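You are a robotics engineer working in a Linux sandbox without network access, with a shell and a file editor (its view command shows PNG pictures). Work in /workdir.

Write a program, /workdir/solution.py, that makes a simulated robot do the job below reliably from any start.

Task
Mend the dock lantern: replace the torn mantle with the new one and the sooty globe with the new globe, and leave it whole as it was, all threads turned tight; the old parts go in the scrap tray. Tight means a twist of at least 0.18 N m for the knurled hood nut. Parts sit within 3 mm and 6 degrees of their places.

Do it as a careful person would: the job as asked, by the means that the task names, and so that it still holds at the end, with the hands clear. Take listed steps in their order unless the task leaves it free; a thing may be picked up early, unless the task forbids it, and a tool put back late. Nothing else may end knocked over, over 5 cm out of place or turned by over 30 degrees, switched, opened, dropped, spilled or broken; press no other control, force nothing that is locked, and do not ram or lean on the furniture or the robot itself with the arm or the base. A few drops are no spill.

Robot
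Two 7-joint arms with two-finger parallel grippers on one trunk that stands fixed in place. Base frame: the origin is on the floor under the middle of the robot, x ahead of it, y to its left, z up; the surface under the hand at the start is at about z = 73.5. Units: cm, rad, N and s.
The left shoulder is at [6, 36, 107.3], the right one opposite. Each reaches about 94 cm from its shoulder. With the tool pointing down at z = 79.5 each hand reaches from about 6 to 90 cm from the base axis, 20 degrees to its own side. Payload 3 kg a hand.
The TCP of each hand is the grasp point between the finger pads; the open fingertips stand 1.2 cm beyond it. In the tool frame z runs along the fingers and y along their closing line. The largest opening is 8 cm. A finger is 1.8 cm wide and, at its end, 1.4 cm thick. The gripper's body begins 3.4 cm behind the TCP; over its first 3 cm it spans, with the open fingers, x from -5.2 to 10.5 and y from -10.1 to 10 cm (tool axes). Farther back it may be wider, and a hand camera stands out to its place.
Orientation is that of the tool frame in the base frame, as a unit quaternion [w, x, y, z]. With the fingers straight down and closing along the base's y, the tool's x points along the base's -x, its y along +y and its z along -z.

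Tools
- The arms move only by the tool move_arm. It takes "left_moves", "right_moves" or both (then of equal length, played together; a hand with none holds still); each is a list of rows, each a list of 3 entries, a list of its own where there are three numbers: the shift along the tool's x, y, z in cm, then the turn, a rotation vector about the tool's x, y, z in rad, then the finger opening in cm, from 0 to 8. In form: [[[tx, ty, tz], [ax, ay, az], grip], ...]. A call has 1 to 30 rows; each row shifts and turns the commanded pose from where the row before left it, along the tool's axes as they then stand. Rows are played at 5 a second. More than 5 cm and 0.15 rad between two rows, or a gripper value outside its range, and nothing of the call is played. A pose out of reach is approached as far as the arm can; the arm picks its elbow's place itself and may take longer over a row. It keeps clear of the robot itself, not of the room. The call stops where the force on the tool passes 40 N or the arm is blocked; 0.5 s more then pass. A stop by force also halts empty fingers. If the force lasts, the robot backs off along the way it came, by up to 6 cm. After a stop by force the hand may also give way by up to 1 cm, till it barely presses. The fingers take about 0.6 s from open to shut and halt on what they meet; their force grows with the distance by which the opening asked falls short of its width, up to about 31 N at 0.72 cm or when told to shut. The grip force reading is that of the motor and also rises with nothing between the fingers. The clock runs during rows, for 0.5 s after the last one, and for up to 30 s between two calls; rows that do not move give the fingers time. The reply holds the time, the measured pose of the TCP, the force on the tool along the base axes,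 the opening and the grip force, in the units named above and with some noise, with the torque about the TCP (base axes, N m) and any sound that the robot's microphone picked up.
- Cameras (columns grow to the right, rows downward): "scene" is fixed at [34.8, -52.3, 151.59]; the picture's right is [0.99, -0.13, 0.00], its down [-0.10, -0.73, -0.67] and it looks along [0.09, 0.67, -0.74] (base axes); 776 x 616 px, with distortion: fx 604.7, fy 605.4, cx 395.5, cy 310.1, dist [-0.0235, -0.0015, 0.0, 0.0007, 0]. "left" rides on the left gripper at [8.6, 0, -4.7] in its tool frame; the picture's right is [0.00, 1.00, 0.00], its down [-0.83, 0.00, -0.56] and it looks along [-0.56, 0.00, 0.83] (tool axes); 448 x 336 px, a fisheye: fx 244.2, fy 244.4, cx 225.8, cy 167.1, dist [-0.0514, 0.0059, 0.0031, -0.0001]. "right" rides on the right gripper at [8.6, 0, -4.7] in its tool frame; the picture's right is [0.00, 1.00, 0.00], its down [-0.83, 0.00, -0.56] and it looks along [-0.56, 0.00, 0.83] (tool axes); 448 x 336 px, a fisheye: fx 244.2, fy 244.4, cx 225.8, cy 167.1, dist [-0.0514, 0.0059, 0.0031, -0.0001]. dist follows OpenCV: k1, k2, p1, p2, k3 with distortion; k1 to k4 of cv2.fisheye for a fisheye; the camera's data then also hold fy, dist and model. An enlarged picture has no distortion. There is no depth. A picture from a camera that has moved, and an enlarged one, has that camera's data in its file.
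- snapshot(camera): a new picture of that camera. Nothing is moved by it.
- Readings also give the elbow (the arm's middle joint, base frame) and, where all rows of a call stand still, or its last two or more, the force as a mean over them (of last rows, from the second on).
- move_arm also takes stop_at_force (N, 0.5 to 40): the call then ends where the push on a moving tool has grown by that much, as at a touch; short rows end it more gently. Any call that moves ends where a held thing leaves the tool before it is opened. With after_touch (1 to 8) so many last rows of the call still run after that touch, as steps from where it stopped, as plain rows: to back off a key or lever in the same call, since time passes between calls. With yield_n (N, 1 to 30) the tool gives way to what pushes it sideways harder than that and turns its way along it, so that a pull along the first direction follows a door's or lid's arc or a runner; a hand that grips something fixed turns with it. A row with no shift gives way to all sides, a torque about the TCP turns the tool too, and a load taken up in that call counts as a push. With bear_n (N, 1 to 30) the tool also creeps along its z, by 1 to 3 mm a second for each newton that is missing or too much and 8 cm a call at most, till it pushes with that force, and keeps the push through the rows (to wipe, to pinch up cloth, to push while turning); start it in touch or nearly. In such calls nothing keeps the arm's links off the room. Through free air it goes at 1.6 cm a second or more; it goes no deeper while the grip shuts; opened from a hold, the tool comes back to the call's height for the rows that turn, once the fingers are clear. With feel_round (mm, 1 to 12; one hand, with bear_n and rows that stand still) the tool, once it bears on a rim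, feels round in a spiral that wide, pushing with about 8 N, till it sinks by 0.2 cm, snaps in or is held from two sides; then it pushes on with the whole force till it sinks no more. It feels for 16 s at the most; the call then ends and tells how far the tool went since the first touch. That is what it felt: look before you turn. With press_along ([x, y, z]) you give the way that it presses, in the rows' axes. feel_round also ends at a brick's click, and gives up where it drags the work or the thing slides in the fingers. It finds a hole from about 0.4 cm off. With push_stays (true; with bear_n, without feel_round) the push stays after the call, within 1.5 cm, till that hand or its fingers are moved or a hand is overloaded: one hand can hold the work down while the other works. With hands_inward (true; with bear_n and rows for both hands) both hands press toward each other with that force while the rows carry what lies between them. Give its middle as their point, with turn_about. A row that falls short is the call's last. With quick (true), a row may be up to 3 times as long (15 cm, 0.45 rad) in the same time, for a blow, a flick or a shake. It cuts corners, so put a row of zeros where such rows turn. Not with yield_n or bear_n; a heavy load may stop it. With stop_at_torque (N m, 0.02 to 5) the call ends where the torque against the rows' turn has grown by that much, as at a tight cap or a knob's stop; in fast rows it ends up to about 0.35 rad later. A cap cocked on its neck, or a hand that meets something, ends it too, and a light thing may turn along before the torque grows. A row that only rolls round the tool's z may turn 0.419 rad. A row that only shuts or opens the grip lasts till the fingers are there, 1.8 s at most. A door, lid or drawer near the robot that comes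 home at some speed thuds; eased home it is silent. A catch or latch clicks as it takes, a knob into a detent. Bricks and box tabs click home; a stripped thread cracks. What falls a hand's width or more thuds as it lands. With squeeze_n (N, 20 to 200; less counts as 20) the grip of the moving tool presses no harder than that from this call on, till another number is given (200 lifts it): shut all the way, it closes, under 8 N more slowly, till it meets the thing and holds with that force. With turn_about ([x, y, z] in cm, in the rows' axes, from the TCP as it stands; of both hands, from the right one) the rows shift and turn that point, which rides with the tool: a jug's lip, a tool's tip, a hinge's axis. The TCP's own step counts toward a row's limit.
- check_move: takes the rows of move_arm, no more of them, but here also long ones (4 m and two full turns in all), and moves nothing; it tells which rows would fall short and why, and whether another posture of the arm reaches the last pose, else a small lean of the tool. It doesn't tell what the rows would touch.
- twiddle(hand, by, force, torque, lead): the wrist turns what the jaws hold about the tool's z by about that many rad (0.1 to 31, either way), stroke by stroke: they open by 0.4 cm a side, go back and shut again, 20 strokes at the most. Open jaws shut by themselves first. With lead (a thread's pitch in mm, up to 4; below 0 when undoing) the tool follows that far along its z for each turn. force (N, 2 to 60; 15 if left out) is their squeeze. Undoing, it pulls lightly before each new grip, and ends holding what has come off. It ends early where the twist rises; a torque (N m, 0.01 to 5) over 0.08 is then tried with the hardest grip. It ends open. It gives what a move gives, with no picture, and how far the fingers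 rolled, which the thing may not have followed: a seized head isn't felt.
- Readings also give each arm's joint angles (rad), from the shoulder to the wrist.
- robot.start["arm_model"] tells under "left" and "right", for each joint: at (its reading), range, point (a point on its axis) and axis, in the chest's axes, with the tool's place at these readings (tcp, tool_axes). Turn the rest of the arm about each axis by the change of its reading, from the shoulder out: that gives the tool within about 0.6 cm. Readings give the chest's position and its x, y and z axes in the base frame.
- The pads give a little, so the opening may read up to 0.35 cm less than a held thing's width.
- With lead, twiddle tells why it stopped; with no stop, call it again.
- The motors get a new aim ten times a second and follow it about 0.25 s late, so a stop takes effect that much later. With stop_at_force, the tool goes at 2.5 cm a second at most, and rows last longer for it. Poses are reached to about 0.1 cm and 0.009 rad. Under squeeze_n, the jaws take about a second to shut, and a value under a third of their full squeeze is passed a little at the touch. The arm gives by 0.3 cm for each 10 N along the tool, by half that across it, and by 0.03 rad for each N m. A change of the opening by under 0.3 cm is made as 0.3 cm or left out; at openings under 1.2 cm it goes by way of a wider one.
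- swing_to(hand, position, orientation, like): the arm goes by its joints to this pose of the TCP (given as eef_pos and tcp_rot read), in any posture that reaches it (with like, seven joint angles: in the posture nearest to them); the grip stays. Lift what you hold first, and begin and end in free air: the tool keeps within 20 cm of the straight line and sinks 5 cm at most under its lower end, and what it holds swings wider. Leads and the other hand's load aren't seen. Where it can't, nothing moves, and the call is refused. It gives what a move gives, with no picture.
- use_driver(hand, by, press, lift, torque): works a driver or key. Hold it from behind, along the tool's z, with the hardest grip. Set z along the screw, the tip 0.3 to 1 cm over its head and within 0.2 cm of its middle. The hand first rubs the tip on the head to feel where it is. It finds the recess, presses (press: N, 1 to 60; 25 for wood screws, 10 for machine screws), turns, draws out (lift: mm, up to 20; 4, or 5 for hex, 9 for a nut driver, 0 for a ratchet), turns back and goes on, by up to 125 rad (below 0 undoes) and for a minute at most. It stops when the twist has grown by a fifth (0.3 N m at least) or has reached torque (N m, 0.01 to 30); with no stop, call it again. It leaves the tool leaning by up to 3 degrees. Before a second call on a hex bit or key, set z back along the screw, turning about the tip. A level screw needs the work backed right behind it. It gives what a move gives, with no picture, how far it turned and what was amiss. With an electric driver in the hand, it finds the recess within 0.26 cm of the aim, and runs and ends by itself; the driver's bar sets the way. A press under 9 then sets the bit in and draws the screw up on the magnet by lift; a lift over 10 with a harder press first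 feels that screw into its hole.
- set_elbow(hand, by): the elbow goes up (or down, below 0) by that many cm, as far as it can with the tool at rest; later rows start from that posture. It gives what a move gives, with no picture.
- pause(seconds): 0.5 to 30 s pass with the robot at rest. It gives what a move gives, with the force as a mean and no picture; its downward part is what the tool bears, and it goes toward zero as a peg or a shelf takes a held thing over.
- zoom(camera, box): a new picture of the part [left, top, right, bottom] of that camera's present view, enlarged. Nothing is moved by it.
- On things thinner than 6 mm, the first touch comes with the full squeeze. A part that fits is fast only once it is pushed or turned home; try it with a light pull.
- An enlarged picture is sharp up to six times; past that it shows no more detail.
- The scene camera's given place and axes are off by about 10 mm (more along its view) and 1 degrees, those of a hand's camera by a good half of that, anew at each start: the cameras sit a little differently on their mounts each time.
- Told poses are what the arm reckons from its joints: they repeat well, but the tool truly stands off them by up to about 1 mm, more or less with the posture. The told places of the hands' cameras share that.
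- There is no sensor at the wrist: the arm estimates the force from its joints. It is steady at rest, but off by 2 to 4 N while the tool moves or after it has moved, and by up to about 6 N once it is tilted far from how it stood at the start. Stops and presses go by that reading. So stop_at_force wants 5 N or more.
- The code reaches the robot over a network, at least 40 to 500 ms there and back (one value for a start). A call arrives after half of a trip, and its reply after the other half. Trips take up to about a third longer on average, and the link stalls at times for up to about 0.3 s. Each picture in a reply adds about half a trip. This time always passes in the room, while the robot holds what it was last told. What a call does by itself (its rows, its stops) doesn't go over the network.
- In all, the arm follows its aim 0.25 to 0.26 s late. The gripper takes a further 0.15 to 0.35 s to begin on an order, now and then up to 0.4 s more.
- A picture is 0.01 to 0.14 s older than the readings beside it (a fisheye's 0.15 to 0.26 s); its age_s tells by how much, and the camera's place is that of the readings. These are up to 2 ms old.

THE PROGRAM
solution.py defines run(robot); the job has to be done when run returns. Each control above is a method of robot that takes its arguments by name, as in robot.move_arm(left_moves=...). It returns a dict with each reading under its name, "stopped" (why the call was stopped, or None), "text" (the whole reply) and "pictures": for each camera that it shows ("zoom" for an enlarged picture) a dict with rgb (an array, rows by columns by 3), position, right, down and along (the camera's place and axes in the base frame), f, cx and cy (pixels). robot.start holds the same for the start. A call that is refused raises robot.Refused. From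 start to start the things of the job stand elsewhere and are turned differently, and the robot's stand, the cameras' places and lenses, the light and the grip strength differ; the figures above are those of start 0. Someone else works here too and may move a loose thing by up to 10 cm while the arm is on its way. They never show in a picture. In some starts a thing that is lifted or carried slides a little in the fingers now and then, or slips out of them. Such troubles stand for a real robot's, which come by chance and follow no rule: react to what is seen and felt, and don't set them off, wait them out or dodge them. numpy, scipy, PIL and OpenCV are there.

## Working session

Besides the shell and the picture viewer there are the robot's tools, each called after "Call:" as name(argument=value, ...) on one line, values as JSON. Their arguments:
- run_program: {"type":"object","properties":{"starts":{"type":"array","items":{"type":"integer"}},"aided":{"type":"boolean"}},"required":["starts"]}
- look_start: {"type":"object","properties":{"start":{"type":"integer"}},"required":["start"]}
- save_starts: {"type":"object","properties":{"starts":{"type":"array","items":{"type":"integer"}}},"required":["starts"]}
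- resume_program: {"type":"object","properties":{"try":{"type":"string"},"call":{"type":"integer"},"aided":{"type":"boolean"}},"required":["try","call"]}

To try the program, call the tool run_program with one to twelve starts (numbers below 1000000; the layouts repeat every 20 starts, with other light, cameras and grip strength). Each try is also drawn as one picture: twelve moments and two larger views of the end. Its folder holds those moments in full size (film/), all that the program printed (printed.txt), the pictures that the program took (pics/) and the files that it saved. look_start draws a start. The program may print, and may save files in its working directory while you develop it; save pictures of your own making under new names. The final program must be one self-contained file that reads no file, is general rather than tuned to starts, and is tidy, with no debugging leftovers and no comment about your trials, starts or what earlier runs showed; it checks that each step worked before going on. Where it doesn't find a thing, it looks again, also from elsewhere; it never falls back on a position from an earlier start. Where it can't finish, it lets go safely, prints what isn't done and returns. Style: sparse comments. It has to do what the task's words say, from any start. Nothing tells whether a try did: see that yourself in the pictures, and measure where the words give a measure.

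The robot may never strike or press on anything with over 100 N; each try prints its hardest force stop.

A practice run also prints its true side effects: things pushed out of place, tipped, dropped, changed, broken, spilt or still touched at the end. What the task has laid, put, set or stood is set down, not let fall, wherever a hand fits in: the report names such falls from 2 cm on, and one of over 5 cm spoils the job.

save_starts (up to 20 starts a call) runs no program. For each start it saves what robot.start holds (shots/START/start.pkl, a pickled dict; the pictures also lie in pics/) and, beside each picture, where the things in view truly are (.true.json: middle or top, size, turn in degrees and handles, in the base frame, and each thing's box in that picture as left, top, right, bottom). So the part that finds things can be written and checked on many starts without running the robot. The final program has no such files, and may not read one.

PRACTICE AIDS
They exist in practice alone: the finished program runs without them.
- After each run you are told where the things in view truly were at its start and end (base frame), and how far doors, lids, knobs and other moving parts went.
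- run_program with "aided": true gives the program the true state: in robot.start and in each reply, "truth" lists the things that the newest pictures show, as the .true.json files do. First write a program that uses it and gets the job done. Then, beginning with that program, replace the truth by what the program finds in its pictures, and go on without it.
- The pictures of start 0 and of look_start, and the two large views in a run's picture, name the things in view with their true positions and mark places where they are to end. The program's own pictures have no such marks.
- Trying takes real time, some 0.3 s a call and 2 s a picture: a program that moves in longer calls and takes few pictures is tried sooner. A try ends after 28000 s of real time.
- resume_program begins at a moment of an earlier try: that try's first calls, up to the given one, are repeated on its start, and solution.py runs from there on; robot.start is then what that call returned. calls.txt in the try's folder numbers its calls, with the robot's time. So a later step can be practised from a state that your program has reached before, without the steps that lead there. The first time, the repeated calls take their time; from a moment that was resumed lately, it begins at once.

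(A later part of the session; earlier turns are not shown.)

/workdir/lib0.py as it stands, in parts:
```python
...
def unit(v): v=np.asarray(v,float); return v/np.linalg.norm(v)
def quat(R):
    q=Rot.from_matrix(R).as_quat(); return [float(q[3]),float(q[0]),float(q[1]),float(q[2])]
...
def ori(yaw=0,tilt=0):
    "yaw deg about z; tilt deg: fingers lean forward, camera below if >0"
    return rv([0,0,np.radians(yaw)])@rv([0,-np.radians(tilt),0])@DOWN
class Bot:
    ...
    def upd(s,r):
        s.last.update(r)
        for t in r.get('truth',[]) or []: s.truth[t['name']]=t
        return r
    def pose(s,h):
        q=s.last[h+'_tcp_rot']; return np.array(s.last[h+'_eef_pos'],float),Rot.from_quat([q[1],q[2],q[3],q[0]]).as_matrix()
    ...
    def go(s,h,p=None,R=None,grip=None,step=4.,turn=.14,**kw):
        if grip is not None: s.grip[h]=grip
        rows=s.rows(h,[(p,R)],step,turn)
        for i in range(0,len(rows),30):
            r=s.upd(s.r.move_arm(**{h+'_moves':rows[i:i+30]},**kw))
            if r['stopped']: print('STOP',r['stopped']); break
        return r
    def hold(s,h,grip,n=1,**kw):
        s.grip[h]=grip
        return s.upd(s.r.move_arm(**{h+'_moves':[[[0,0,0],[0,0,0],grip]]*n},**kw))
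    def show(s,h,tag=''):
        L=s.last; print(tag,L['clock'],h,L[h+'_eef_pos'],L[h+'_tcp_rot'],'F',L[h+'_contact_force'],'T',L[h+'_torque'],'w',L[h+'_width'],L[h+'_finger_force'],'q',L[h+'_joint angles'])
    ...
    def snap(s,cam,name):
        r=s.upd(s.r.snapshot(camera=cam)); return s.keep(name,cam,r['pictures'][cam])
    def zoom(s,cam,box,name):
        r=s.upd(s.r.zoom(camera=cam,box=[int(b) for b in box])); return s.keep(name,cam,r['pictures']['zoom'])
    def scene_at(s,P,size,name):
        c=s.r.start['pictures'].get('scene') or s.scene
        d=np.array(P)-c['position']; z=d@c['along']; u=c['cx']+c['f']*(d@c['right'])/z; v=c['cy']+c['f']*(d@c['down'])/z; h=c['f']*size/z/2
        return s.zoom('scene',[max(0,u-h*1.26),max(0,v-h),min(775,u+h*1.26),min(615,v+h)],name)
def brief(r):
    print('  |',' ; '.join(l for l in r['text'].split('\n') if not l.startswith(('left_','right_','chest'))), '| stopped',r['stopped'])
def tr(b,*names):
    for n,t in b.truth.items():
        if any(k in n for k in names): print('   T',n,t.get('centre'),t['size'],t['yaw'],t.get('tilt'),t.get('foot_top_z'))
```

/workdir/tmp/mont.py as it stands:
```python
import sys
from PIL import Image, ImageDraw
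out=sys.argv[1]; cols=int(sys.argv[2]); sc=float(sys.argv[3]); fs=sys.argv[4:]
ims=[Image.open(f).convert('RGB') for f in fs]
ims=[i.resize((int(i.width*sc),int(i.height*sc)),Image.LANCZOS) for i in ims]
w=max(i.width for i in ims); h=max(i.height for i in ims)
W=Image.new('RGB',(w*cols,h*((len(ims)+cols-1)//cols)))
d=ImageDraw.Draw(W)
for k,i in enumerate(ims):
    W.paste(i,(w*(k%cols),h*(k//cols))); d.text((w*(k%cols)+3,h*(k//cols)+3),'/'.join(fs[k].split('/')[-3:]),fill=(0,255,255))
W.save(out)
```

Call:
resume_program(try="003_start4", call=10, aided=true)

```text
start 4: the program ran to its end; ended at 187 s after 5 calls; force stops 0; side effects: dock nut is still touched; picture: runs/004_start4/film.png
truly, at the start (base frame, cm): dock lantern middle [49.6, 4.2, 84.7], turned -83.0 degrees; new mantle middle [62.7, 26.4, 77.2], turned 35.0 degrees; new globe middle [52.6, 34.3, 78.4], turned 53.0 degrees; lantern hood middle [49.6, 4.2, 92.5], turned -83.0 degrees; knurled hood nut middle [49.6, 4.2, 95.7], turned -83.0 degrees; sooty globe middle [49.6, 4.2, 87.2], turned -83.0 degrees; dock scrap top [60.3, -22.0, 73.9], turned -63.0 degrees; lantern spares board middle [58.0, 34.7, 74.9], turned -98.0 degrees; scrap tray middle [60.3, -22.0, 75.0], turned -63.0 degrees; lantern leaflet middle [88.4, 3.9, 86.8], turned -82.0 degrees
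truly, at the end (base frame, cm): dock lantern middle [49.6, 4.2, 84.7], turned -83.0 degrees; new mantle middle [62.7, 26.4, 77.2], turned 35.0 degrees; new globe middle [52.6, 34.3, 78.4], turned 53.0 degrees; lantern hood middle [49.6, 4.2, 92.5], turned -83.0 degrees; knurled hood nut middle [49.6, 4.2, 97.0], turned 9.0 degrees; sooty globe middle [49.6, 4.1, 87.2], turned -83.0 degrees; dock scrap top [60.3, -22.0, 73.9], turned -63.0 degrees; scrap tray middle [60.3, -22.0, 75.0], turned -63.0 degrees; lantern spares board middle [58.0, 34.7, 74.9], turned -98.0 degrees; lantern leaflet middle [88.4, 3.9, 86.8], turned -82.0 degrees
dict_keys(['stopped', 'text', 'clock', 'left_eef_pos', 'left_tcp_rot', 'left_contact_force', 'left_mean force', 'left_torque', 'left_width', 'left_finger_force', 'left_joint angles', 'left_elbow', 'right_eef_pos', 'right_tcp_rot', 'right_contact_force', 'right_mean force', 'right_torque', 'right_width', 'right_finger_force', 'right_joint angles', 'right_elbow', 'chest position', 'chest axes', 'fingers rolled', 'strokes', 'truth', 'pictures', 'arm_model'])
  | clock: 154.0 ; fingers rolled: -12.008 ; strokes: 5 | stopped None
 154.0 right [49.53, 4.18, 96.65] [0.002, 0.908, 0.419, -0.006] F [-0.7, 0.0, 1.6] T [-0.06, -0.3, 0.17] w 4.22 0.0 q [-0.012, 0.36, 0.806, 2.004, -0.325, 0.922, -3.042]
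   T dock lantern [49.6, 4.2, 84.7] [11.7, 11.6, 22.4] -83.0 0 [73.5, 95.9]
   T knurled hood nut [49.6, 4.2, 96.4] [2.8, 2.8, 2.2] -32.0 0 [95.3, 97.5]
  | clock: 186.8 ; fingers rolled: -6.981 ; strokes: 3 ; stopped: it has come off its thread and is still held | stopped it has come off its thread and is still held
 186.8 right [49.53, 4.21, 97.32] [0.0, 0.71, 0.705, -0.005] F [-0.3, 0.9, 1.4] T [-0.03, -0.17, -0.02] w 2.73 18.0 q [-0.206, 0.449, 1.03, 1.99, -0.464, 0.974, -3.649]
   T dock lantern [49.6, 4.2, 84.7] [11.7, 11.6, 22.4] -83.0 0 [73.5, 95.9]
   T knurled hood nut [49.6, 4.2, 97.0] [2.8, 2.8, 2.2] 9.0 1 [95.8, 98.1]
```

```bash
cd /workdir; cat runs/004_start4/calls.txt; cat > solution.py <<'E'
import sys; sys.path.insert(0,'/workdir')
from lib0 import *
def run(robot):
    b=Bot(robot); h='right'
    b.scene=robot.snapshot(camera='scene')['pictures']['scene']
    robot.start.setdefault('pictures',{})['scene']=b.scene
    c=[49.6,4.2]; b.grip[h]=0
    p,R=b.pose(h)
    b.go(h,p+[0,0,3],step=1); b.show(h)
    b.go(h,None,ori(-170)); b.go(h,None,ori(-85)); b.go(h,[c[0],c[1],101],ori(0)); b.show(h)
    b.scene_at([c[0],c[1],97],10,'c0'); tr(b,'nut')
    b.snap(h,'c1'); b.zoom(h,[150,190,300,335],'c2')
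    b.go(h,[45,-14,101]); b.go(h,[45,-14,76.5]);  b.show(h)
    r=b.go(h,[45,-14,74],step=.2,stop_at_force=5); b.show(h); brief(r)
    b.hold(h,6); b.go(h,[45,-14,85]); b.snap(h,'c3'); tr(b,'nut')
    b.go(h,[45,-14,102],grip=7); b.go(h,[c[0],c[1],102]); b.zoom(h,[170,100,280,210],'c4')
    b.go(h,[c[0],c[1],93.8],step=2); b.show(h)
    b.hold(h,0,squeeze_n=200); b.show(h)
    b.go(h,[c[0],c[1],103],step=1); b.show(h)
    b.scene_at([c[0],c[1],93],20,'c5'); tr(b,'hood','cap','burn')
    b.snap(h,'c6')
    b.go('left',[c[0]+2,c[1]+25,95],ori(-90,40)); b.snap('left','c7'); b.zoom('left',[150,80,300,230],'c8')
    b.go(h,[66,-6,103]); b.go(h,[66,-6,78]);r=b.go(h,[66,-6,74],step=.2,stop_at_force=5); b.show(h); brief(r)
    b.hold(h,7); b.go(h,[66,-6,103]);b.go(h,[c[0],c[1],103]); b.snap(h,'c9'); b.zoom(h,[150,60,300,210],'c10')
    b.scene_at([c[0],c[1],89],16,'c11'); tr(b,'')
E
```

```text
1 1.8 s move_arm
2 3.7 s move_arm
3 3.9 s snapshot
4 4.2 s zoom
5 5.8 s move_arm
6 6.0 s snapshot
7 6.3 s zoom
8 17.7 s twiddle
9 17.8 s zoom
10 92.9 s twiddle
11 93.0 s snapshot
12 154.0 s twiddle
13 154.2 s zoom
14 186.8 s twiddle
15 187.0 s zoom
```

Call:
resume_program(try="004_start4", call=15, aided=true)

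```text
start 4: the program ran to its end; ended at 254 s after 37 calls; force stops 0; side effects: none; picture: runs/005_start4/film.png
truly, at the start (base frame, cm): dock lantern middle [49.6, 4.2, 84.7], turned -83.0 degrees; new mantle middle [62.7, 26.4, 77.2], turned 35.0 degrees; new globe middle [52.6, 34.3, 78.4], turned 53.0 degrees; lantern hood middle [49.6, 4.2, 92.5], turned -83.0 degrees; knurled hood nut middle [49.6, 4.2, 95.7], turned -83.0 degrees; sooty globe middle [49.6, 4.2, 87.2], turned -83.0 degrees; dock scrap top [60.3, -22.0, 73.9], turned -63.0 degrees; lantern spares board middle [58.0, 34.7, 74.9], turned -98.0 degrees; scrap tray middle [60.3, -22.0, 75.0], turned -63.0 degrees; lantern leaflet middle [88.4, 3.9, 86.8], turned -82.0 degrees
truly, at the end (base frame, cm): 
2, -1.642, 1.241, -3.629]
  | clock: 222.9 ; right joints allow a turn about the tool's z of: [5.585, 0.0] | stopped None
   T knurled hood nut [44.8, -13.3, 74.6] [2.8, 2.8, 2.2] 32.0 0 [73.5, 75.7]
 232.3 right [49.59, 4.35, 93.86] [0.013, 0.567, 0.824, -0.001] F [0.0, 0.0, 2.2] T [0.18, -0.2, 0.1] w 7.0 0.1 q [-0.445, 1.318, 1.592, 1.934, -1.347, 1.515, -3.592]
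 234.2 right [49.57, 4.34, 93.84] [0.013, 0.567, 0.824, -0.001] F [-0.3, 0.1, 1.9] T [0.19, -0.18, 0.08] w 4.62 30.7 q [-0.445, 1.316, 1.592, 1.936, -1.346, 1.515, -3.592]
 236.9 right [49.63, 4.24, 103.04] [0.013, 0.567, 0.824, -0.001] F [0.5, -0.1, -1.0] T [-0.1, 0.02, -0.21] w 4.65 31.2 q [-0.442, 1.229, 1.728, 1.859, -1.22, 1.63, -3.627]
   T lantern hood [49.7, 4.1, 101.7] [12.2, 12.2, 4.2] -84.0 0 [99.6, 103.8]
   T knurled hood nut [44.8, -13.3, 74.6] [2.8, 2.8, 2.2] 32.0 0 [73.5, 75.7]
STOP stopped in row 27 (right hand): the force on the tool changed by as much as was asked; the commanded pose now lies on the row's line, as far along as the tool got
 250.2 right [54.31, 0.87, 99.26] [0.006, 0.583, 0.813, 0.0] F [-1.4, 0.4, 0.0] T [-0.09, -0.23, 0.01] w 4.65 30.8 q [-0.429, 1.632, 1.881, 1.833, -1.562, 1.894, -3.646]
  | clock: 250.2 ; right joints allow a turn about the tool's z of: [5.585, 0.0] ; stopped in row 27 (right hand): the force on the tool changed by as much as was asked; the commanded pose now lies on the row's line, as far along as the tool got | stopped stopped in row 27 (right hand): the force on the tool changed by as much as was asked; the commanded pose now lies on the row's line, as far along as the tool got
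   T dock lantern [49.6, 4.2, 84.7] [11.7, 11.6, 22.4] -83.0 0 [73.5, 95.9]
   T new mantle [62.7, 26.4, 77.2] [3.3, 3.3, 5.7] 35.0 0 [74.4, 80.1]
   T new globe [52.6, 34.3, 78.4] [8.2, 8.2, 8.0] 53.0 0 [74.4, 82.4]
   T lantern hood [73.1, -1.7, 77.1] [12.2, 12.2, 4.2] 44.0 152 [71.8, 82.4]
   T knurled hood nut [44.8, -13.3, 74.6] [2.8, 2.8, 2.2] 32.0 0 [73.5, 75.7]
   T sooty globe [49.6, 4.1, 87.2] [8.2, 8.2, 8.0] -83.0 0 [83.2, 91.2]
   T dock scrap None [19.4, 14.4] -63.0 None None
   T scrap tray [60.2, -22.5, 75.0] [20.0, 15.0, 3.0] -63.0 0 [73.5, 76.5]
   T lantern spares board [58.0, 34.7, 74.9] [20.0, 12.0, 2.9] -98.0 0 [73.5, 76.4]
   T lantern leaflet [88.4, 3.9, 86.8] [42.0, 19.3, 26.5] -82.0 0 [73.5, 100.0]
   T torn mantle [49.6, 4.2, 86.0] [3.3, 3.3, 5.7] -83.0 0 [83.2, 88.9]
   T burner head [49.6, 4.2, 90.3] [3.2, 3.2, 2.2] -83.0 0 [89.2, 91.3]
```

```bash
cd /workdir/runs/005_start4; cut -c1-260 printed.txt | head -8; cat calls.txt | tail -38 | tr '\n' ';';  python3 ../../tmp/mont.py ../../tmp/m.png 4 0.7 c0.png c2.png c4.png c5.png c6.png c7.png c8.png c11.png
```

```text
 188.6 right [49.52, 4.16, 100.39] [-0.001, 0.71, 0.705, -0.006] F [-0.8, -0.7, 0.1] T [0.06, -0.3, -0.27] w 2.7 30.4 q [-0.3, 0.449, 1.148, 1.96, -0.471, 1.049, -3.643]
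 195.9 right [49.58, 4.18, 100.54] [0.001, 0.54, 0.842, 0.0] F [-0.5, 0.7, -0.9] T [-0.15, -0.21, 0.04] w 2.7 30.8 q [-0.387, 1.566, 1.866, 1.874, -1.475, 1.852, -3.643]
   T knurled hood nut [49.6, 4.2, 100.1] [2.8, 2.8, 2.2] 35.0 1 [99.0, 101.3]
 199.7 right [45.74, -9.69, 97.41] [0.003, 0.547, 0.837, -0.004] F [-0.2, 0.9, 0.8] T [-0.03, -0.23, 0.0] w 2.7 30.6 q [-0.81, 1.723, 1.88, 2.299, -1.48, 1.909, -3.646]
 222.9 right [44.8, -13.19, 77.59] [0.009, 0.563, 0.827, -0.003] F [-0.7, 1.1, 1.2] T [0.14, -0.31, 0.08] w 2.7 30.3 q [-0.929, 1.356, 1.293, 2.402, -1.642, 1.241, -3.629]
  | clock: 222.9 ; right joints allow a turn about the tool's z of: [5.585, 0.0] | stopped None
   T knurled hood nut [44.8, -13.3, 74.6] [2.8, 2.8, 2.2] 32.0 0 [73.5, 75.7]
 232.3 right [49.59, 4.35, 93.86] [0.013, 0.567, 0.824, -0.001] F [0.0, 0.0, 2.2] T [0.18, -0.2, 0.1] w 7.0 0.1 q [-0.445, 1.318, 1.592, 1.934, -1.347, 1.515, -3.592]
15 187.0 s zoom;16 187.2 s snapshot;17 188.6 s move_arm;18 191.2 s move_arm;19 194.3 s move_arm;20 195.9 s move_arm;21 196.1 s zoom;22 196.6 s snapshot;23 196.9 s zoom;24 198.6 s move_arm;25 199.7 s move_arm;26 204.5 s move_arm;27 209.6 s move_arm;28 216.2 s move_arm;29 222.9 s move_arm;30 224.2 s move_arm;31 225.1 s move_arm;32 225.2 s snapshot;33 226.8 s move_arm;34 229.6 s move_arm;35 229.7 s zoom;36 232.3 s move_arm;37 234.2 s move_arm;38 236.9 s move_arm;39 237.0 s zoom;40 237.6 s snapshot;41 241.1 s move_arm;42 241.2 s snapshot;43 241.6 s zoom;44 243.1 s move_arm;45 244.0 s move_arm;46 250.2 s move_arm;47 251.4 s move_arm;48 252.3 s move_arm;49 253.3 s move_arm;50 253.5 s snapshot;51 253.8 s zoom;52 254.2 s zoom;
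```

View /workdir/tmp/m.png

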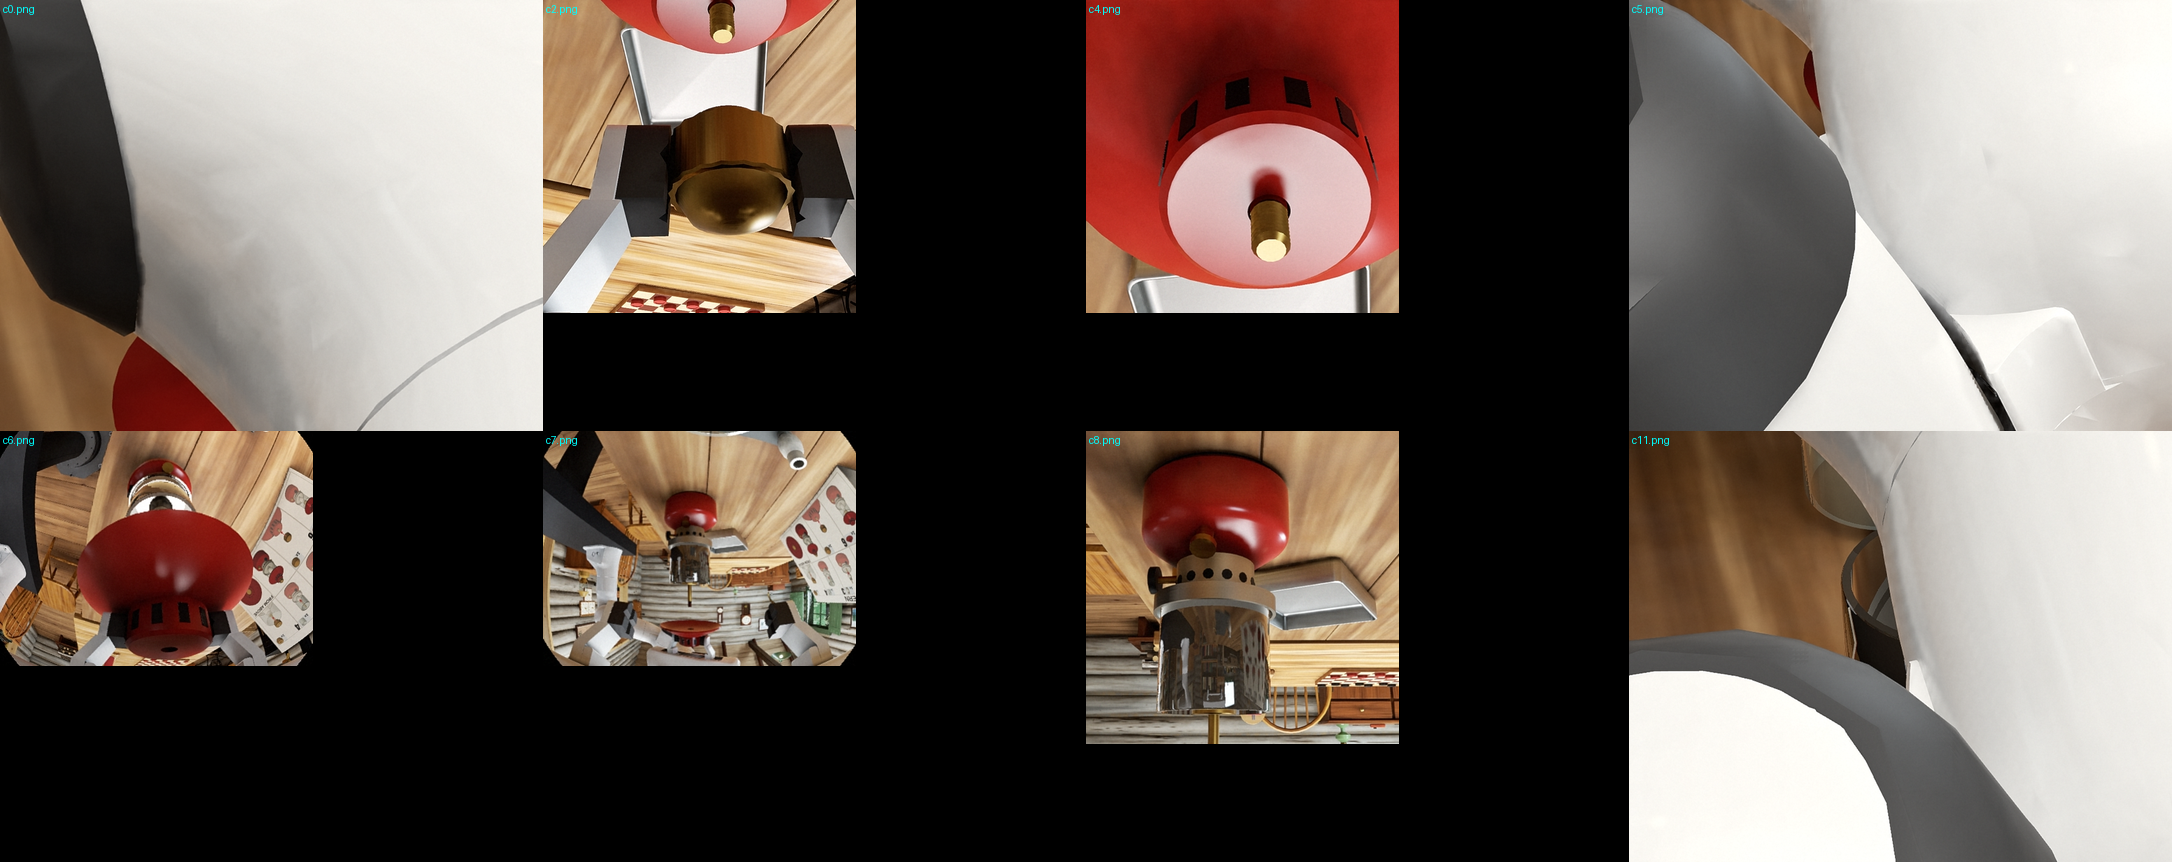

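```bash
cd /workdir; cat > solution.py <<'E'
import sys; sys.path.insert(0,'/workdir')
from lib0 import *
def run(robot):
    b=Bot(robot); h='right'
    c=robot.start['pictures']['scene']['position']
    P=np.array([52,-25,104.])
    y=unit(P-c); z=unit(np.array([0,0,-1.])+y*y[2]); x=np.cross(y,z)
    b.go(h,P,np.c_[x,y,z]); b.hold(h,8); b.show(h)
    b.scene_at(P-z*9,32,'g0'); b.scene_at(P-z*4+x*2,15,'g1')
    x2=y; y2=np.cross(z,x2)
    b.go(h,P,np.c_[x2,y2,z]); b.hold(h,4); b.show(h)
    b.scene_at(P-z*9,32,'g2'); b.scene_at(P-z*3,12,'g3')
E
```

```text
(no output)
```

Call:
run_program(starts=[8], aided=true)

```text
start 8: the program ran to its end; ended at 13 s after 8 calls; force stops 0; side effects: none; picture: runs/006_start8/film.png
truly, at the start (base frame, cm): dock lantern middle [56.8, 5.1, 84.7], turned -97.0 degrees; new mantle middle [57.7, 27.1, 77.2], turned -72.0 degrees; new globe middle [66.3, 43.4, 78.4], turned 7.0 degrees; lantern hood middle [56.8, 5.0, 92.5], turned -97.0 degrees; knurled hood nut middle [56.8, 5.0, 95.7], turned -97.0 degrees; sooty globe middle [56.8, 5.0, 87.2], turned -97.0 degrees; dock scrap top [64.9, -22.1, 73.9], turned -120.0 degrees; scrap tray middle [64.9, -22.1, 75.0], turned -120.0 degrees
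truly, at the end (base frame, cm): dock lantern middle [56.8, 5.1, 84.7], turned -97.0 degrees; new mantle middle [57.7, 27.1, 77.2], turned -72.0 degrees; new globe middle [66.3, 43.4, 78.4], turned 7.0 degrees; lantern hood middle [56.8, 5.0, 92.5], turned -97.0 degrees; knurled hood nut middle [56.8, 5.0, 95.7], turned -97.0 degrees; sooty globe middle [56.8, 5.0, 87.2], turned -97.0 degrees; dock scrap top [64.9, -22.1, 73.9], turned -120.0 degrees; scrap tray middle [64.9, -22.1, 75.0], turned -120.0 degrees
 2.6 right [52.01, -24.98, 104.02] [-0.019, 0.194, 0.975, -0.104] F [0.1, 0.3, 1.5] T [0.01, 0.01, -0.13] w 8.0 0.1 q [0.234, -0.115, 0.058, 2.264, -0.175, 1.129, 0.768]
 11.3 right [52.02, -24.99, 104.01] [0.056, 0.826, 0.554, -0.087] F [-0.5, -0.8, 1.2] T [0.18, -0.05, -0.09] w 4.0 0.0 q [-1.319, -1.018, 1.332, 2.204, 0.778, 1.426, 1.587]
```

```bash
cd /workdir; cat > tmp/grid.py <<'E'
import pickle,sys,numpy as np,cv2
def grid(d,O,ax,ay,xr,yr,s=40):
    X,Y=np.meshgrid(np.arange(xr[0],xr[1],1/s),np.arange(yr[0],yr[1],1/s))
    P=O+X[...,None]*ax+Y[...,None]*ay-d['position']; z=P@d['along']
    u=d['cx']+d['f']*(P@d['right'])/z; v=d['cy']+d['f']*(P@d['down'])/z
    im=cv2.remap(d['rgb'],u.astype('f4'),v.astype('f4'),cv2.INTER_CUBIC)[...,::-1].copy()
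    ov=im.copy()
    for x in range(xr[0],xr[1]):
        cv2.line(ov,((x-xr[0])*s,0),((x-xr[0])*s,9999),(255,255,0) if x else (0,0,255),1)
    for y in range(yr[0],yr[1]):
        cv2.line(ov,(0,(y-yr[0])*s),(9999,(y-yr[0])*s),(255,255,0) if y else (0,0,255),1)
    im=cv2.addWeighted(im,.7,ov,.3,0)
    for x in range(xr[0],xr[1]): cv2.putText(im,str(x),((x-xr[0])*s+2,12),0,.4,(0,255,0),1)
    for y in range(yr[0],yr[1]): cv2.putText(im,str(y),(2,(y-yr[0])*s-2),0,.4,(0,255,0),1)
    return im
if __name__=='__main__':
    d=pickle.load(open('runs/006_start8/g0.pkl','rb')); p,R=d['poses']['right']
    a=grid(d,p,R[:,0],R[:,2],(-12,14),(-24,4),32)
    d=pickle.load(open('runs/006_start8/g2.pkl','rb')); p,R=d['poses']['right']
    b=grid(d,p,R[:,1],R[:,2],(-13,13),(-24,4),32)
    cv2.imwrite('tmp/m.png',np.hstack([a,b]))
E
python3 tmp/grid.py
```

```text
(no output)
```

View /workdir/tmp/m.png

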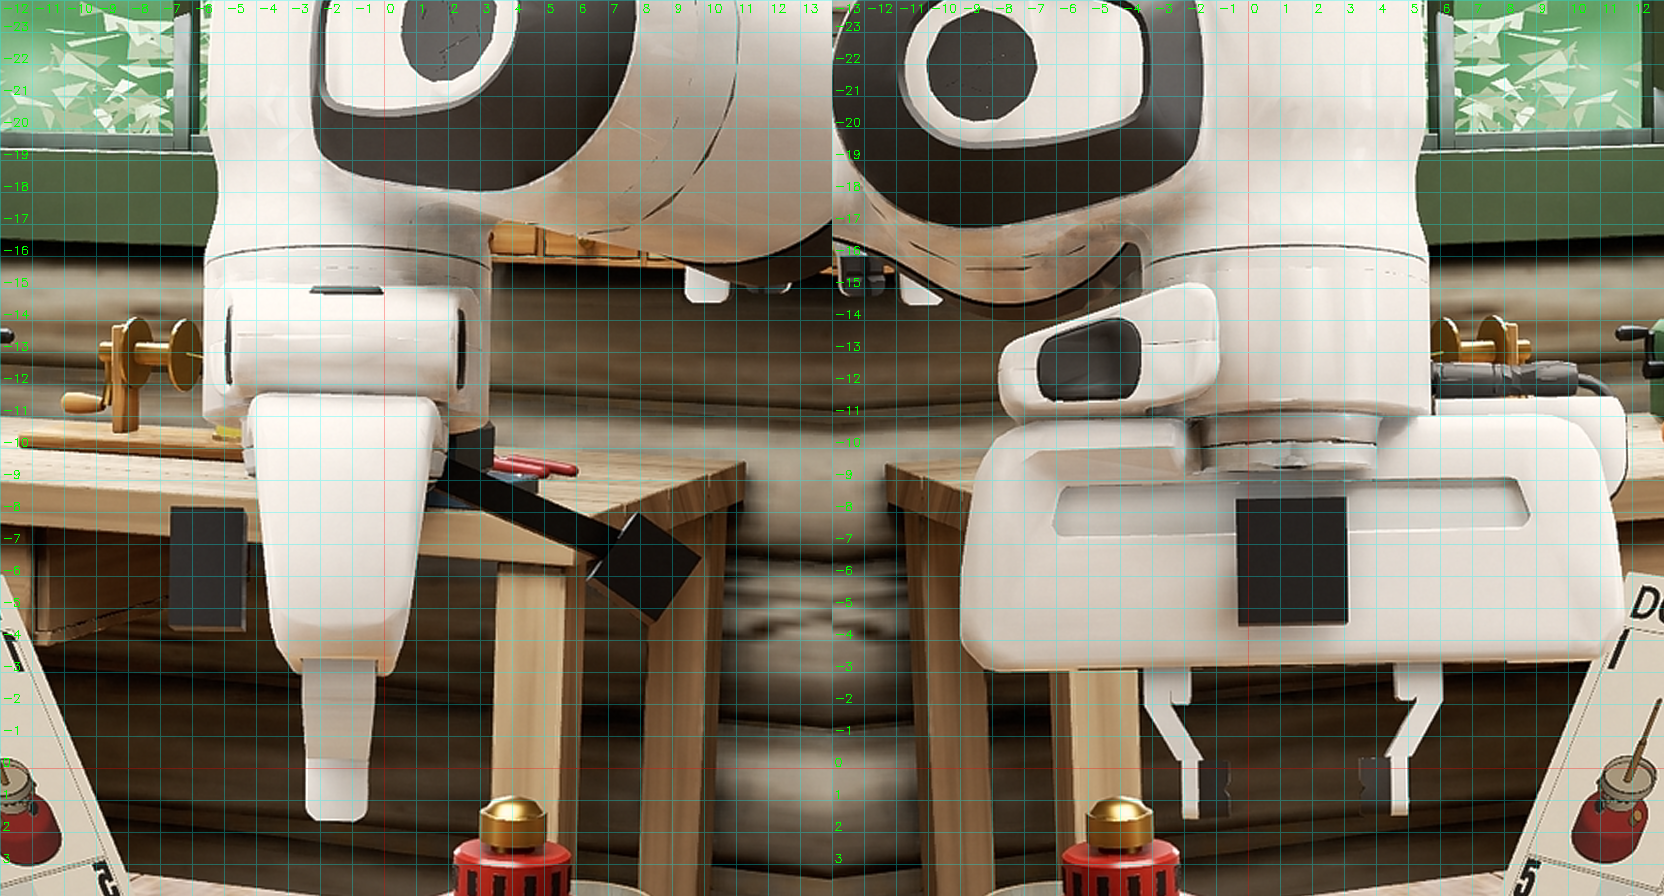

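```bash
cd /workdir; cat > kin.py <<'E'
import numpy as np
from scipy.spatial.transform import Rotation as Rot
def turn(axis, a):
    x, y, z = axis
    K = np.array([[0, -z, y], [z, 0, -x], [-y, x, 0]])
    return np.eye(3) + np.sin(a) * K + (1 - np.cos(a)) * K @ K
def rotvec(R):
    return Rot.from_matrix(R).as_rotvec()
def aim(heading, lean=0.0):
    a, t = np.radians(heading), np.radians(lean)
    x = np.array([np.cos(t) * np.cos(a), np.cos(t) * np.sin(a), np.sin(t)])
    z = np.array([np.sin(t) * np.cos(a), np.sin(t) * np.sin(a), -np.cos(t)])
    return np.c_[x, np.cross(z, x), z]
class Chain:
    def __init__(s, m, chest):
        s.at = np.array(m['at']); s.range = np.array(m['range'])
        s.point = np.array(m['point']) + chest
        s.axis = np.array(m['axis']); s.axis /= np.linalg.norm(s.axis, axis=1)[:, None]
        s.tcp = np.array(m['tcp']) + chest; s.R0 = np.array(m['tool_axes']).T
        s.rest = np.array([0, 0, 0, 1.9, 0, 1.2, -0.785])
    def fk(s, q):
        R, t = np.eye(3), np.zeros(3); P = np.empty((7, 3)); A = np.empty((7, 3))
        for i in range(7):
            P[i] = R @ s.point[i] + t; A[i] = R @ s.axis[i]
            R = R @ turn(s.axis[i], q[i] - s.at[i]); t = P[i] - R @ s.point[i]
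        return R @ s.tcp + t, R @ s.R0, P, A
    def ik(s, p, R, q, pull=0.0, n=40):
        q = np.array(q, float); lo, hi = s.range.T
        for i in range(n):
            pc, Rc, P, A = s.fk(q)
            e = np.r_[(p - pc) / 40, rotvec(R @ Rc.T)]
            err = np.linalg.norm(e)
            if err < 1e-3 and (not pull or i > n * .6): break
            J = np.r_[np.cross(A, pc - P).T / 40, A.T]
            Ji = J.T @ np.linalg.inv(J @ J.T + 1e-3 * np.eye(6))
            g = np.maximum(0, .6 - (q - lo)) - np.maximum(0, .6 - (hi - q))
            g[2] -= .15 * q[2]
            g = g * pull * (i < n * .6)
            d = Ji @ e + g - Ji @ (J @ g)
            q = np.clip(q + d / max(1, np.abs(d).max() / .4), lo, hi)
        return q, err
    def margin(s, q):
        return min((q - s.range[:, 0]).min(), (s.range[:, 1] - q).min())
E
cat > tmp/b.py <<'E'
import sys; sys.path.insert(0,'.')
import pickle, json
from kin import *
s=pickle.load(open('shots/0/start.pkl','rb'))
C={h:Chain(s['arm_model'][h],np.array([0,0,107.3])) for h in('left','right')}
np.set_printoptions(precision=2,suppress=True,linewidth=200)
def best(h,p,R):
    c=C[h]; o=[]
    az=np.arctan2(p[1]-c.point[0][1],p[0]-6)*c.axis[0][2]
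    for q7 in(-3,-.8,1.5):
        q,e=c.ik(np.array(p),R,[az,0,0,2,0,1.2,q7],pull=1)
        if e<3e-3: o.append((c.margin(q),q))
    return max(o,key=lambda a:a[0]) if o else (-1,None)
for h,p in [('right',[30.6,3,89]),('right',[57,5,89]),('right',[52,18,89]),('right',[42,-10,89]),('right',[37,-30,80]),('right',[65,-22,80]),('left',[30.6,3,89]),('left',[57,5,89]),('left',[42,-10,89]),('left',[42,27,80]),('left',[69,44,82])]:
  for th in (50,):
    print(h,p,th,' '.join('%d:%.2f'%(a,best(h,p,aim(a,th))[0]) for a in range(-180,180,20)))
print(best('right',[45,4,89],aim(0,50)),best('right',[45,4,89],aim(140,50)),best('right',[45,4,89],aim(-40,50)))
for i in (1,3,12,15,5,7,17):
    for t in json.load(open(f'shots/{i}/pics/000_scene.true.json'))['things']:
        if 'new' in t['name']: print(i,t)
E
python3 tmp/b.py
```

```text
right [30.6, 3, 89] 50 -180:0.95 -160:1.09 -140:1.19 -120:1.19 -100:1.18 -80:1.07 -60:0.92 -40:0.75 -20:0.59 0:0.47 20:0.41 40:0.34 60:-1.00 80:0.42 100:0.42 120:0.49 140:0.62 160:0.79
right [57, 5, 89] 50 -180:0.47 -160:-1.00 -140:-1.00 -120:-1.00 -100:0.55 -80:0.82 -60:0.99 -40:1.12 -20:1.09 0:1.02 20:0.67 40:0.37 60:0.74 80:1.02 100:1.11 120:1.11 140:0.97 160:0.79
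right [52, 18, 89] 50 -180:-1.00 -160:-1.00 -140:-1.00 -120:-1.00 -100:-1.00 -80:-1.00 -60:0.66 -40:0.89 -20:1.03 0:1.12 20:0.95 40:0.57 60:0.58 80:0.96 100:1.03 120:1.03 140:0.88 160:0.64
right [42, -10, 89] 50 -180:1.04 -160:1.12 -140:1.14 -120:1.10 -100:0.99 -80:0.84 -60:0.68 -40:0.53 -20:0.41 0:0.36 20:0.27 40:-1.00 60:0.37 80:0.37 100:0.45 120:0.59 140:0.75 160:0.90
right [37, -30, 80] 50 -180:0.67 -160:0.67 -140:0.63 -120:0.56 -100:0.46 -80:0.35 -60:0.24 -40:0.15 -20:0.09 0:0.01 20:-1.00 40:0.08 60:0.15 80:0.23 100:0.34 120:0.45 140:0.55 160:0.63
right [65, -22, 80] 50 -180:0.51 -160:0.48 -140:0.59 -120:0.72 -100:0.86 -80:0.97 -60:1.07 -40:0.98 -20:0.78 0:0.26 20:0.17 40:0.60 60:0.96 80:1.05 100:1.01 120:0.90 140:0.77 160:0.63
left [30.6, 3, 89] 50 -180:0.81 -160:0.66 -140:0.51 -120:0.37 -100:0.30 -80:0.27 -60:-1.00 -40:0.17 -20:0.27 0:0.31 20:0.42 40:0.56 60:0.71 80:0.85 100:0.96 120:1.01 140:1.00 160:0.93
left [57, 5, 89] 50 -180:0.82 -160:0.95 -140:1.08 -120:1.14 -100:0.96 -80:0.85 -60:0.83 -40:0.36 -20:0.35 0:0.83 20:0.86 40:0.98 60:1.17 80:1.06 100:0.93 120:0.80 140:0.71 160:0.72
left [42, -10, 89] 50 -180:0.99 -160:1.12 -140:1.09 -120:0.91 -100:0.81 -80:0.79 -60:0.35 -40:0.34 -20:0.79 0:0.82 20:0.95 40:1.13 60:1.09 80:0.97 100:0.85 120:0.78 140:0.79 160:0.87
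left [42, 27, 80] 50 -180:0.86 -160:0.80 -140:0.70 -120:0.59 -100:0.47 -80:0.36 -60:0.28 -40:0.23 -20:-1.00 0:0.08 20:0.24 40:0.31 60:0.40 80:0.52 100:0.64 120:0.75 140:0.83 160:0.87
left [69, 44, 82] 50 -180:-1.00 -160:-1.00 -140:0.47 -120:0.70 -100:0.86 -80:0.98 -60:1.08 -40:1.03 -20:0.70 0:0.26 20:0.33 40:0.87 60:1.05 80:1.05 100:0.95 120:0.81 140:0.65 160:0.33
(np.float64(0.719195104859268), array([ 0.9 ,  0.27, -0.01,  2.32, -1.69,  0.64, -0.75])) (np.float64(1.0542605044904159), array([ 0.59,  0.47, -0.03,  1.98,  0.9 ,  1.22,  0.7 ])) (np.float64(0.9727360763901451), array([ 0.98,  0.42,  0.05,  2.06, -1.02,  1.13, -0.73]))
1 {'name': 'new mantle', 'centre': [73.3, 16.1, 75.0], 'size': [3.3, 3.3, 5.7], 'yaw': 58.0, 'tilt': 99, 'foot_top_z': [72.4, 77.6], 'box': [249, 375, 283, 400]}
1 {'name': 'new globe', 'centre': [54.7, 33.9, 78.2], 'size': [8.2, 8.2, 8.0], 'yaw': -8.0, 'tilt': 11, 'foot_top_z': [73.4, 82.9], 'box': [256, 459, 322, 544]}
3 {'name': 'new mantle', 'centre': [44.1, 27.3, 75.0], 'size': [3.3, 3.3, 5.7], 'yaw': 100.0, 'tilt': 99, 'foot_top_z': [72.4, 77.6], 'box': [396, 430, 424, 456]}
3 {'name': 'new globe', 'centre': [52.6, 41.0, 78.4], 'size': [8.2, 8.2, 8.0], 'yaw': -139.0, 'tilt': 0, 'foot_top_z': [74.4, 82.4], 'box': [307, 416, 351, 475]}
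12 {'name': 'new mantle', 'centre': [47.2, 30.0, 75.0], 'size': [3.3, 3.3, 5.7], 'yaw': 114.0, 'tilt': 99, 'foot_top_z': [72.4, 77.6], 'box': [368, 494, 410, 522]}
12 {'name': 'new globe', 'centre': [61.0, 42.1, 78.4], 'size': [8.2, 8.2, 8.0], 'yaw': -50.0, 'tilt': 0, 'foot_top_z': [74.4, 82.4], 'box': [227, 457, 291, 540]}
15 {'name': 'new mantle', 'centre': [43.7, 24.1, 75.0], 'size': [3.3, 3.3, 5.7], 'yaw': 114.0, 'tilt': 99, 'foot_top_z': [72.4, 77.6], 'box': [263, 252, 289, 281]}
15 {'name': 'new globe', 'centre': [52.6, 32.8, 78.4], 'size': [8.2, 8.2, 8.0], 'yaw': -85.0, 'tilt': 0, 'foot_top_z': [74.4, 82.4], 'box': [269, 187, 315, 242]}
5 {'name': 'new mantle', 'centre': [52.8, 26.0, 77.2], 'size': [3.3, 3.3, 5.7], 'yaw': -103.0, 'tilt': 0, 'foot_top_z': [74.4, 80.1], 'box': [307, 371, 335, 420]}
5 {'name': 'new globe', 'centre': [51.4, 43.6, 78.0], 'size': [8.2, 8.2, 8.0], 'yaw': -179.0, 'tilt': 8, 'foot_top_z': [73.3, 82.7], 'box': [144, 409, 238, 517]}
7 {'name': 'new mantle', 'centre': [47.9, 14.6, 77.2], 'size': [3.3, 3.3, 5.7], 'yaw': 110.0, 'tilt': 0, 'foot_top_z': [74.4, 80.1], 'box': [380, 226, 396, 255]}
7 {'name': 'new globe', 'centre': [40.1, 32.7, 78.2], 'size': [8.2, 8.2, 8.0], 'yaw': 141.0, 'tilt': 11, 'foot_top_z': [73.2, 83.2], 'box': [288, 179, 335, 232]}
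17 {'name': 'new mantle', 'centre': [58.6, 20.0, 77.2], 'size': [3.3, 3.3, 5.7], 'yaw': 101.0, 'tilt': 0, 'foot_top_z': [74.4, 80.1], 'box': [336, 238, 348, 250]}
17 {'name': 'new globe', 'centre': [58.3, 32.8, 78.2], 'size': [8.2, 8.2, 8.0], 'yaw': 54.0, 'tilt': 11, 'foot_top_z': [73.2, 83.3], 'box': [291, 200, 329, 245]}
```

```bash
cd /workdir; ls runs/003_start4/pics | tr '\n' ' '; cat > tmp/c.py <<'E'
import pickle,numpy as np
from scipy.spatial.transform import Rotation as Rot
np.set_printoptions(precision=3,suppress=True,linewidth=200)
for i in range(0,20,3):
    s=pickle.load(open(f'shots/{i}/start.pkl','rb'))
    for h in('left','right'):
        q=s[h+'_tcp_rot']; R=Rot.from_quat(q[1:]+q[:1]).as_matrix(); c=s['pictures'][h]
        print(i,h,R.T@(c['position']-s[h+'_eef_pos']),R.T@c['along'],R.T@c['right'],c['f'],c['fy'],c['cx'],c['cy'],c['dist'],c['rgb'].shape)
import glob
for f in sorted(glob.glob('runs/00[35]*/*.pkl')):
    c=pickle.load(open(f,'rb'))
    if 'tool' in c:
        p,R=c['tool']; print(f,R.T@(c['position']-p),R.T@c['along'],R.T@c['right'],c['f'],c['cx'],c['cy'],c['rgb'].shape)
E
python3 tmp/c.py
```

```text
000_left.json 000_left.png 000_right.json 000_right.png 000_scene.json 000_scene.png 003_right.json 003_right.png 004_zoom.json 004_zoom.png 007_right.json 007_right.png 008_zoom.json 008_zoom.png 011_zoom.json 011_zoom.png 014_zoom.json 014_zoom.png 0 left [ 8.46 -0.01 -4.73] [-0.561 -0.     0.828] [-0.002  1.    -0.001] 244.2 244.4 225.8 167.1 [-0.051  0.006  0.003 -0.   ] (336, 448, 3)
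0 right [ 8.55  0.01 -4.76] [-0.561  0.     0.828] [-0.002  1.    -0.001] 244.2 244.4 225.8 167.1 [-0.051  0.006  0.003 -0.   ] (336, 448, 3)
3 left [ 8.67  0.06 -4.75] [-0.562  0.     0.827] [-0.001  1.    -0.001] 244.2 244.4 225.8 167.1 [-0.051  0.006  0.003 -0.   ] (336, 448, 3)
3 right [ 8.621 -0.01  -4.747] [-0.562  0.001  0.827] [-0.     1.    -0.001] 244.2 244.4 225.8 167.1 [-0.051  0.006  0.003 -0.   ] (336, 448, 3)
6 left [ 8.68 -0.06 -4.72] [-0.561  0.001  0.828] [-0.001  1.    -0.002] 244.2 244.4 225.8 167.1 [-0.051  0.006  0.003 -0.   ] (336, 448, 3)
6 right [ 8.56  -0.057 -4.73 ] [-0.561  0.002  0.828] [ 0.     1.    -0.002] 244.2 244.4 225.8 167.1 [-0.051  0.006  0.003 -0.   ] (336, 448, 3)
9 left [ 8.62 -0.09 -4.72] [-0.564  0.001  0.826] [ 0.     1.    -0.001] 244.2 244.4 225.8 167.1 [-0.051  0.006  0.003 -0.   ] (336, 448, 3)
9 right [ 8.54  -0.077 -4.73 ] [-0.564  0.002  0.826] [ 0.001  1.    -0.001] 244.2 244.4 225.8 167.1 [-0.051  0.006  0.003 -0.   ] (336, 448, 3)
12 left [ 8.57  0.14 -4.73] [-0.564  0.001  0.826] [ 0.001  1.    -0.   ] 244.2 244.4 225.8 167.1 [-0.051  0.006  0.003 -0.   ] (336, 448, 3)
12 right [ 8.61   0.009 -4.73 ] [-0.564  0.     0.826] [0.002 1.    0.001] 244.2 244.4 225.8 167.1 [-0.051  0.006  0.003 -0.   ] (336, 448, 3)
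15 left [ 8.629 -0.12  -4.733] [-0.562  0.001  0.827] [-0.     1.    -0.002] 244.2 244.4 225.8 167.1 [-0.051  0.006  0.003 -0.   ] (336, 448, 3)
15 right [ 8.551 -0.04  -4.747] [-0.561  0.001  0.828] [-0.002  1.    -0.003] 244.2 244.4 225.8 167.1 [-0.051  0.006  0.003 -0.   ] (336, 448, 3)
18 left [ 8.65   0.12  -4.743] [-0.562 -0.001  0.827] [-0.     1.     0.001] 244.2 244.4 225.8 167.1 [-0.051  0.006  0.003 -0.   ] (336, 448, 3)
18 right [ 8.62  0.01 -4.73] [-0.562  0.     0.827] [ 0.  1. -0.] 244.2 244.4 225.8 167.1 [-0.051  0.006  0.003 -0.   ] (336, 448, 3)
runs/003_start4/a0.pkl [ 8.56   0.021 -4.76 ] [-0.562  0.003  0.827] [ 0.002  1.    -0.002] 244.2 225.8 167.1 (336, 448, 3)
runs/003_start4/a1.pkl [ 8.56  -0.009 -4.78 ] [-0.562  0.004  0.827] [ 0.001  1.    -0.004] 460.3 228.5 321.9 (448, 448, 3)
runs/003_start4/a2.pkl [ 8.6    0.04  -4.743] [-0.563 -0.     0.826] [0.001 1.    0.001] 244.2 225.8 167.1 (336, 448, 3)
runs/005_start4/c1.pkl [ 8.627 -0.015 -4.725] [-0.562  0.     0.827] [0.003 1.    0.001] 244.2 225.8 167.1 (336, 448, 3)
runs/005_start4/c10.pkl [ 8.605  0.008 -4.772] [-0.56   0.003  0.829] [ 0.004  1.    -0.001] 646.9 226.4 324.1 (448, 448, 3)
runs/005_start4/c2.pkl [ 8.627 -0.015 -4.725] [-0.562  0.     0.827] [0.003 1.    0.002] 560.2 226.6 -52.9 (448, 448, 3)
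runs/005_start4/c3.pkl [ 8.573  0.037 -4.712] [-0.563 -0.001  0.827] [0.001 1.    0.002] 244.2 225.8 167.1 (336, 448, 3)
runs/005_start4/c4.pkl [ 8.61   0.033 -4.745] [-0.562  0.     0.827] [ 0.  1. -0.] 945.8 227.2 274.8 (448, 448, 3)
runs/005_start4/c6.pkl [ 8.609  0.011 -4.726] [-0.563 -0.     0.827] [0.001 1.    0.001] 244.2 225.8 167.1 (336, 448, 3)
runs/005_start4/c7.pkl [ 8.619  0.101 -4.835] [-0.563  0.002  0.827] [-0.     1.    -0.002] 244.2 225.8 167.1 (336, 448, 3)
runs/005_start4/c8.pkl [ 8.619  0.081 -4.835] [-0.563  0.003  0.827] [ 0.001  1.    -0.003] 665.5 226.4 262.4 (448, 448, 3)
runs/005_start4/c9.pkl [ 8.634 -0.014 -4.773] [-0.561  0.003  0.828] [ 0.004  1.    -0.001] 244.2 225.8 167.1 (336, 448, 3)
```

```bash
cd /workdir; cat > lib1.py <<'E'
from lib0 import *
from kin import *
np.set_printoptions(precision=2,suppress=True,linewidth=200)
class Bot1(Bot):
    def __init__(s,robot):
        super().__init__(robot)
        s.C={h:Chain(robot.start['arm_model'][h],np.array(robot.start['chest position'])) for h in('left','right')}
        s.scene=robot.start['pictures'].get('scene') if robot.start.get('pictures') else None
    def q(s,h): return np.array(s.last[h+'_joint angles'])
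    def best(s,h,p,R):
        c=s.C[h]; o=[]
        az=np.arctan2(p[1]-c.point[0][1],p[0]-6)*c.axis[0][2]
        for q7 in(-3,-.8,1.5):
            q,e=c.ik(np.array(p),R,[az,0,0,2,0,1.2,q7],pull=1)
            if e<3e-3: o.append((c.margin(q),q))
        return max(o,key=lambda a:a[0])[1]
    def swing(s,h,p,R):
        q=s.best(h,p,R)
        r=s.upd(s.r.swing_to(hand=h,position=[float(x) for x in p],orientation=quat(R),like=q.tolist()))
        print('swing',q,s.q(h),np.array(p)-s.pose(h)[0],s.last['clock']); return r
    def to(s,h,p=None,R=None,tag='',**kw):
        r=s.go(h,p,R,**kw); P,Q=s.pose(h)
        print(tag,s.last['clock'],'err',None if p is None else P-p,None if R is None else rotvec(Q@R.T)*100,'F',s.last[h+'_contact_force'],'q',s.q(h),'w',s.last[h+'_width']); return r
    def look_at(s,h,P,size,name):
        p,R=s.pose(h); d=R.T@(np.array(P)-p)-[8.6,0,-4.7]
        c=np.array([d[1],d@[-.827,0,-.562],d@[-.562,0,.827]]); n=np.linalg.norm(c)
        th=np.arccos(c[2]/n); r=244*th*(1-.05*th*th); u,v=np.array([225.8,167.1])+r*c[:2]/max(1e-6,np.hypot(*c[:2])); hh=244*size/n/2
        return s.zoom(h,[max(0,u-hh),max(0,v-hh),min(447,u+hh),min(335,v+hh)],name)
    def cam_pose(s,P,dist,heading,elev):
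        "tool pose whose camera looks at P; elev = degrees of view from vertical, along heading"
        R=aim(heading,elev+34.2); al=R@[-.562,0,.827]
        return np.array(P)-dist*al-R@[8.6,0,-4.7],R
E
cat > solution.py <<'E'
import sys; sys.path.insert(0,'/workdir')
from lib1 import *
def run(robot):
    b=Bot1(robot); h='right'
    c=np.array(b.truth['knurled hood nut']['centre'])*[1,1,0]; Z=np.array([0,0,1.])
    b.go('left',[45,45,115])
    az=np.degrees(np.arctan2(c[1]+36,c[0]-6))
    h0=az+225-120
    b.swing(h,c+104*Z,aim(h0))
    b.to(h,c+95.95*Z,aim(h0),grip=4,step=2); b.to(h,c+95.95*Z,aim(h0))
    z0=[0,0,0]
    for i in range(10):
        rows=[[z0,z0,0]]+[[[0,0,-.125*.418/6.283],[0,0,-.418],0]]*10+[[z0,z0,0]]
        r=b.upd(robot.move_arm(right_moves=rows)); b.show(h,'turned')
        if i==9: break
        rows=[[z0,z0,3.7]]+[[z0,[0,0,.418],3.7]]*10
        r=b.upd(robot.move_arm(right_moves=rows)); b.show(h,'back')
    b.grip[h]=0
    p,R=b.pose(h)
    b.to(h,p+3*Z,step=.3,stop_at_force=5); b.look_at(h,p+3*Z,5,'nut0'); tr(b,'nut','dock lan')
E
```

```text
(no output)
```

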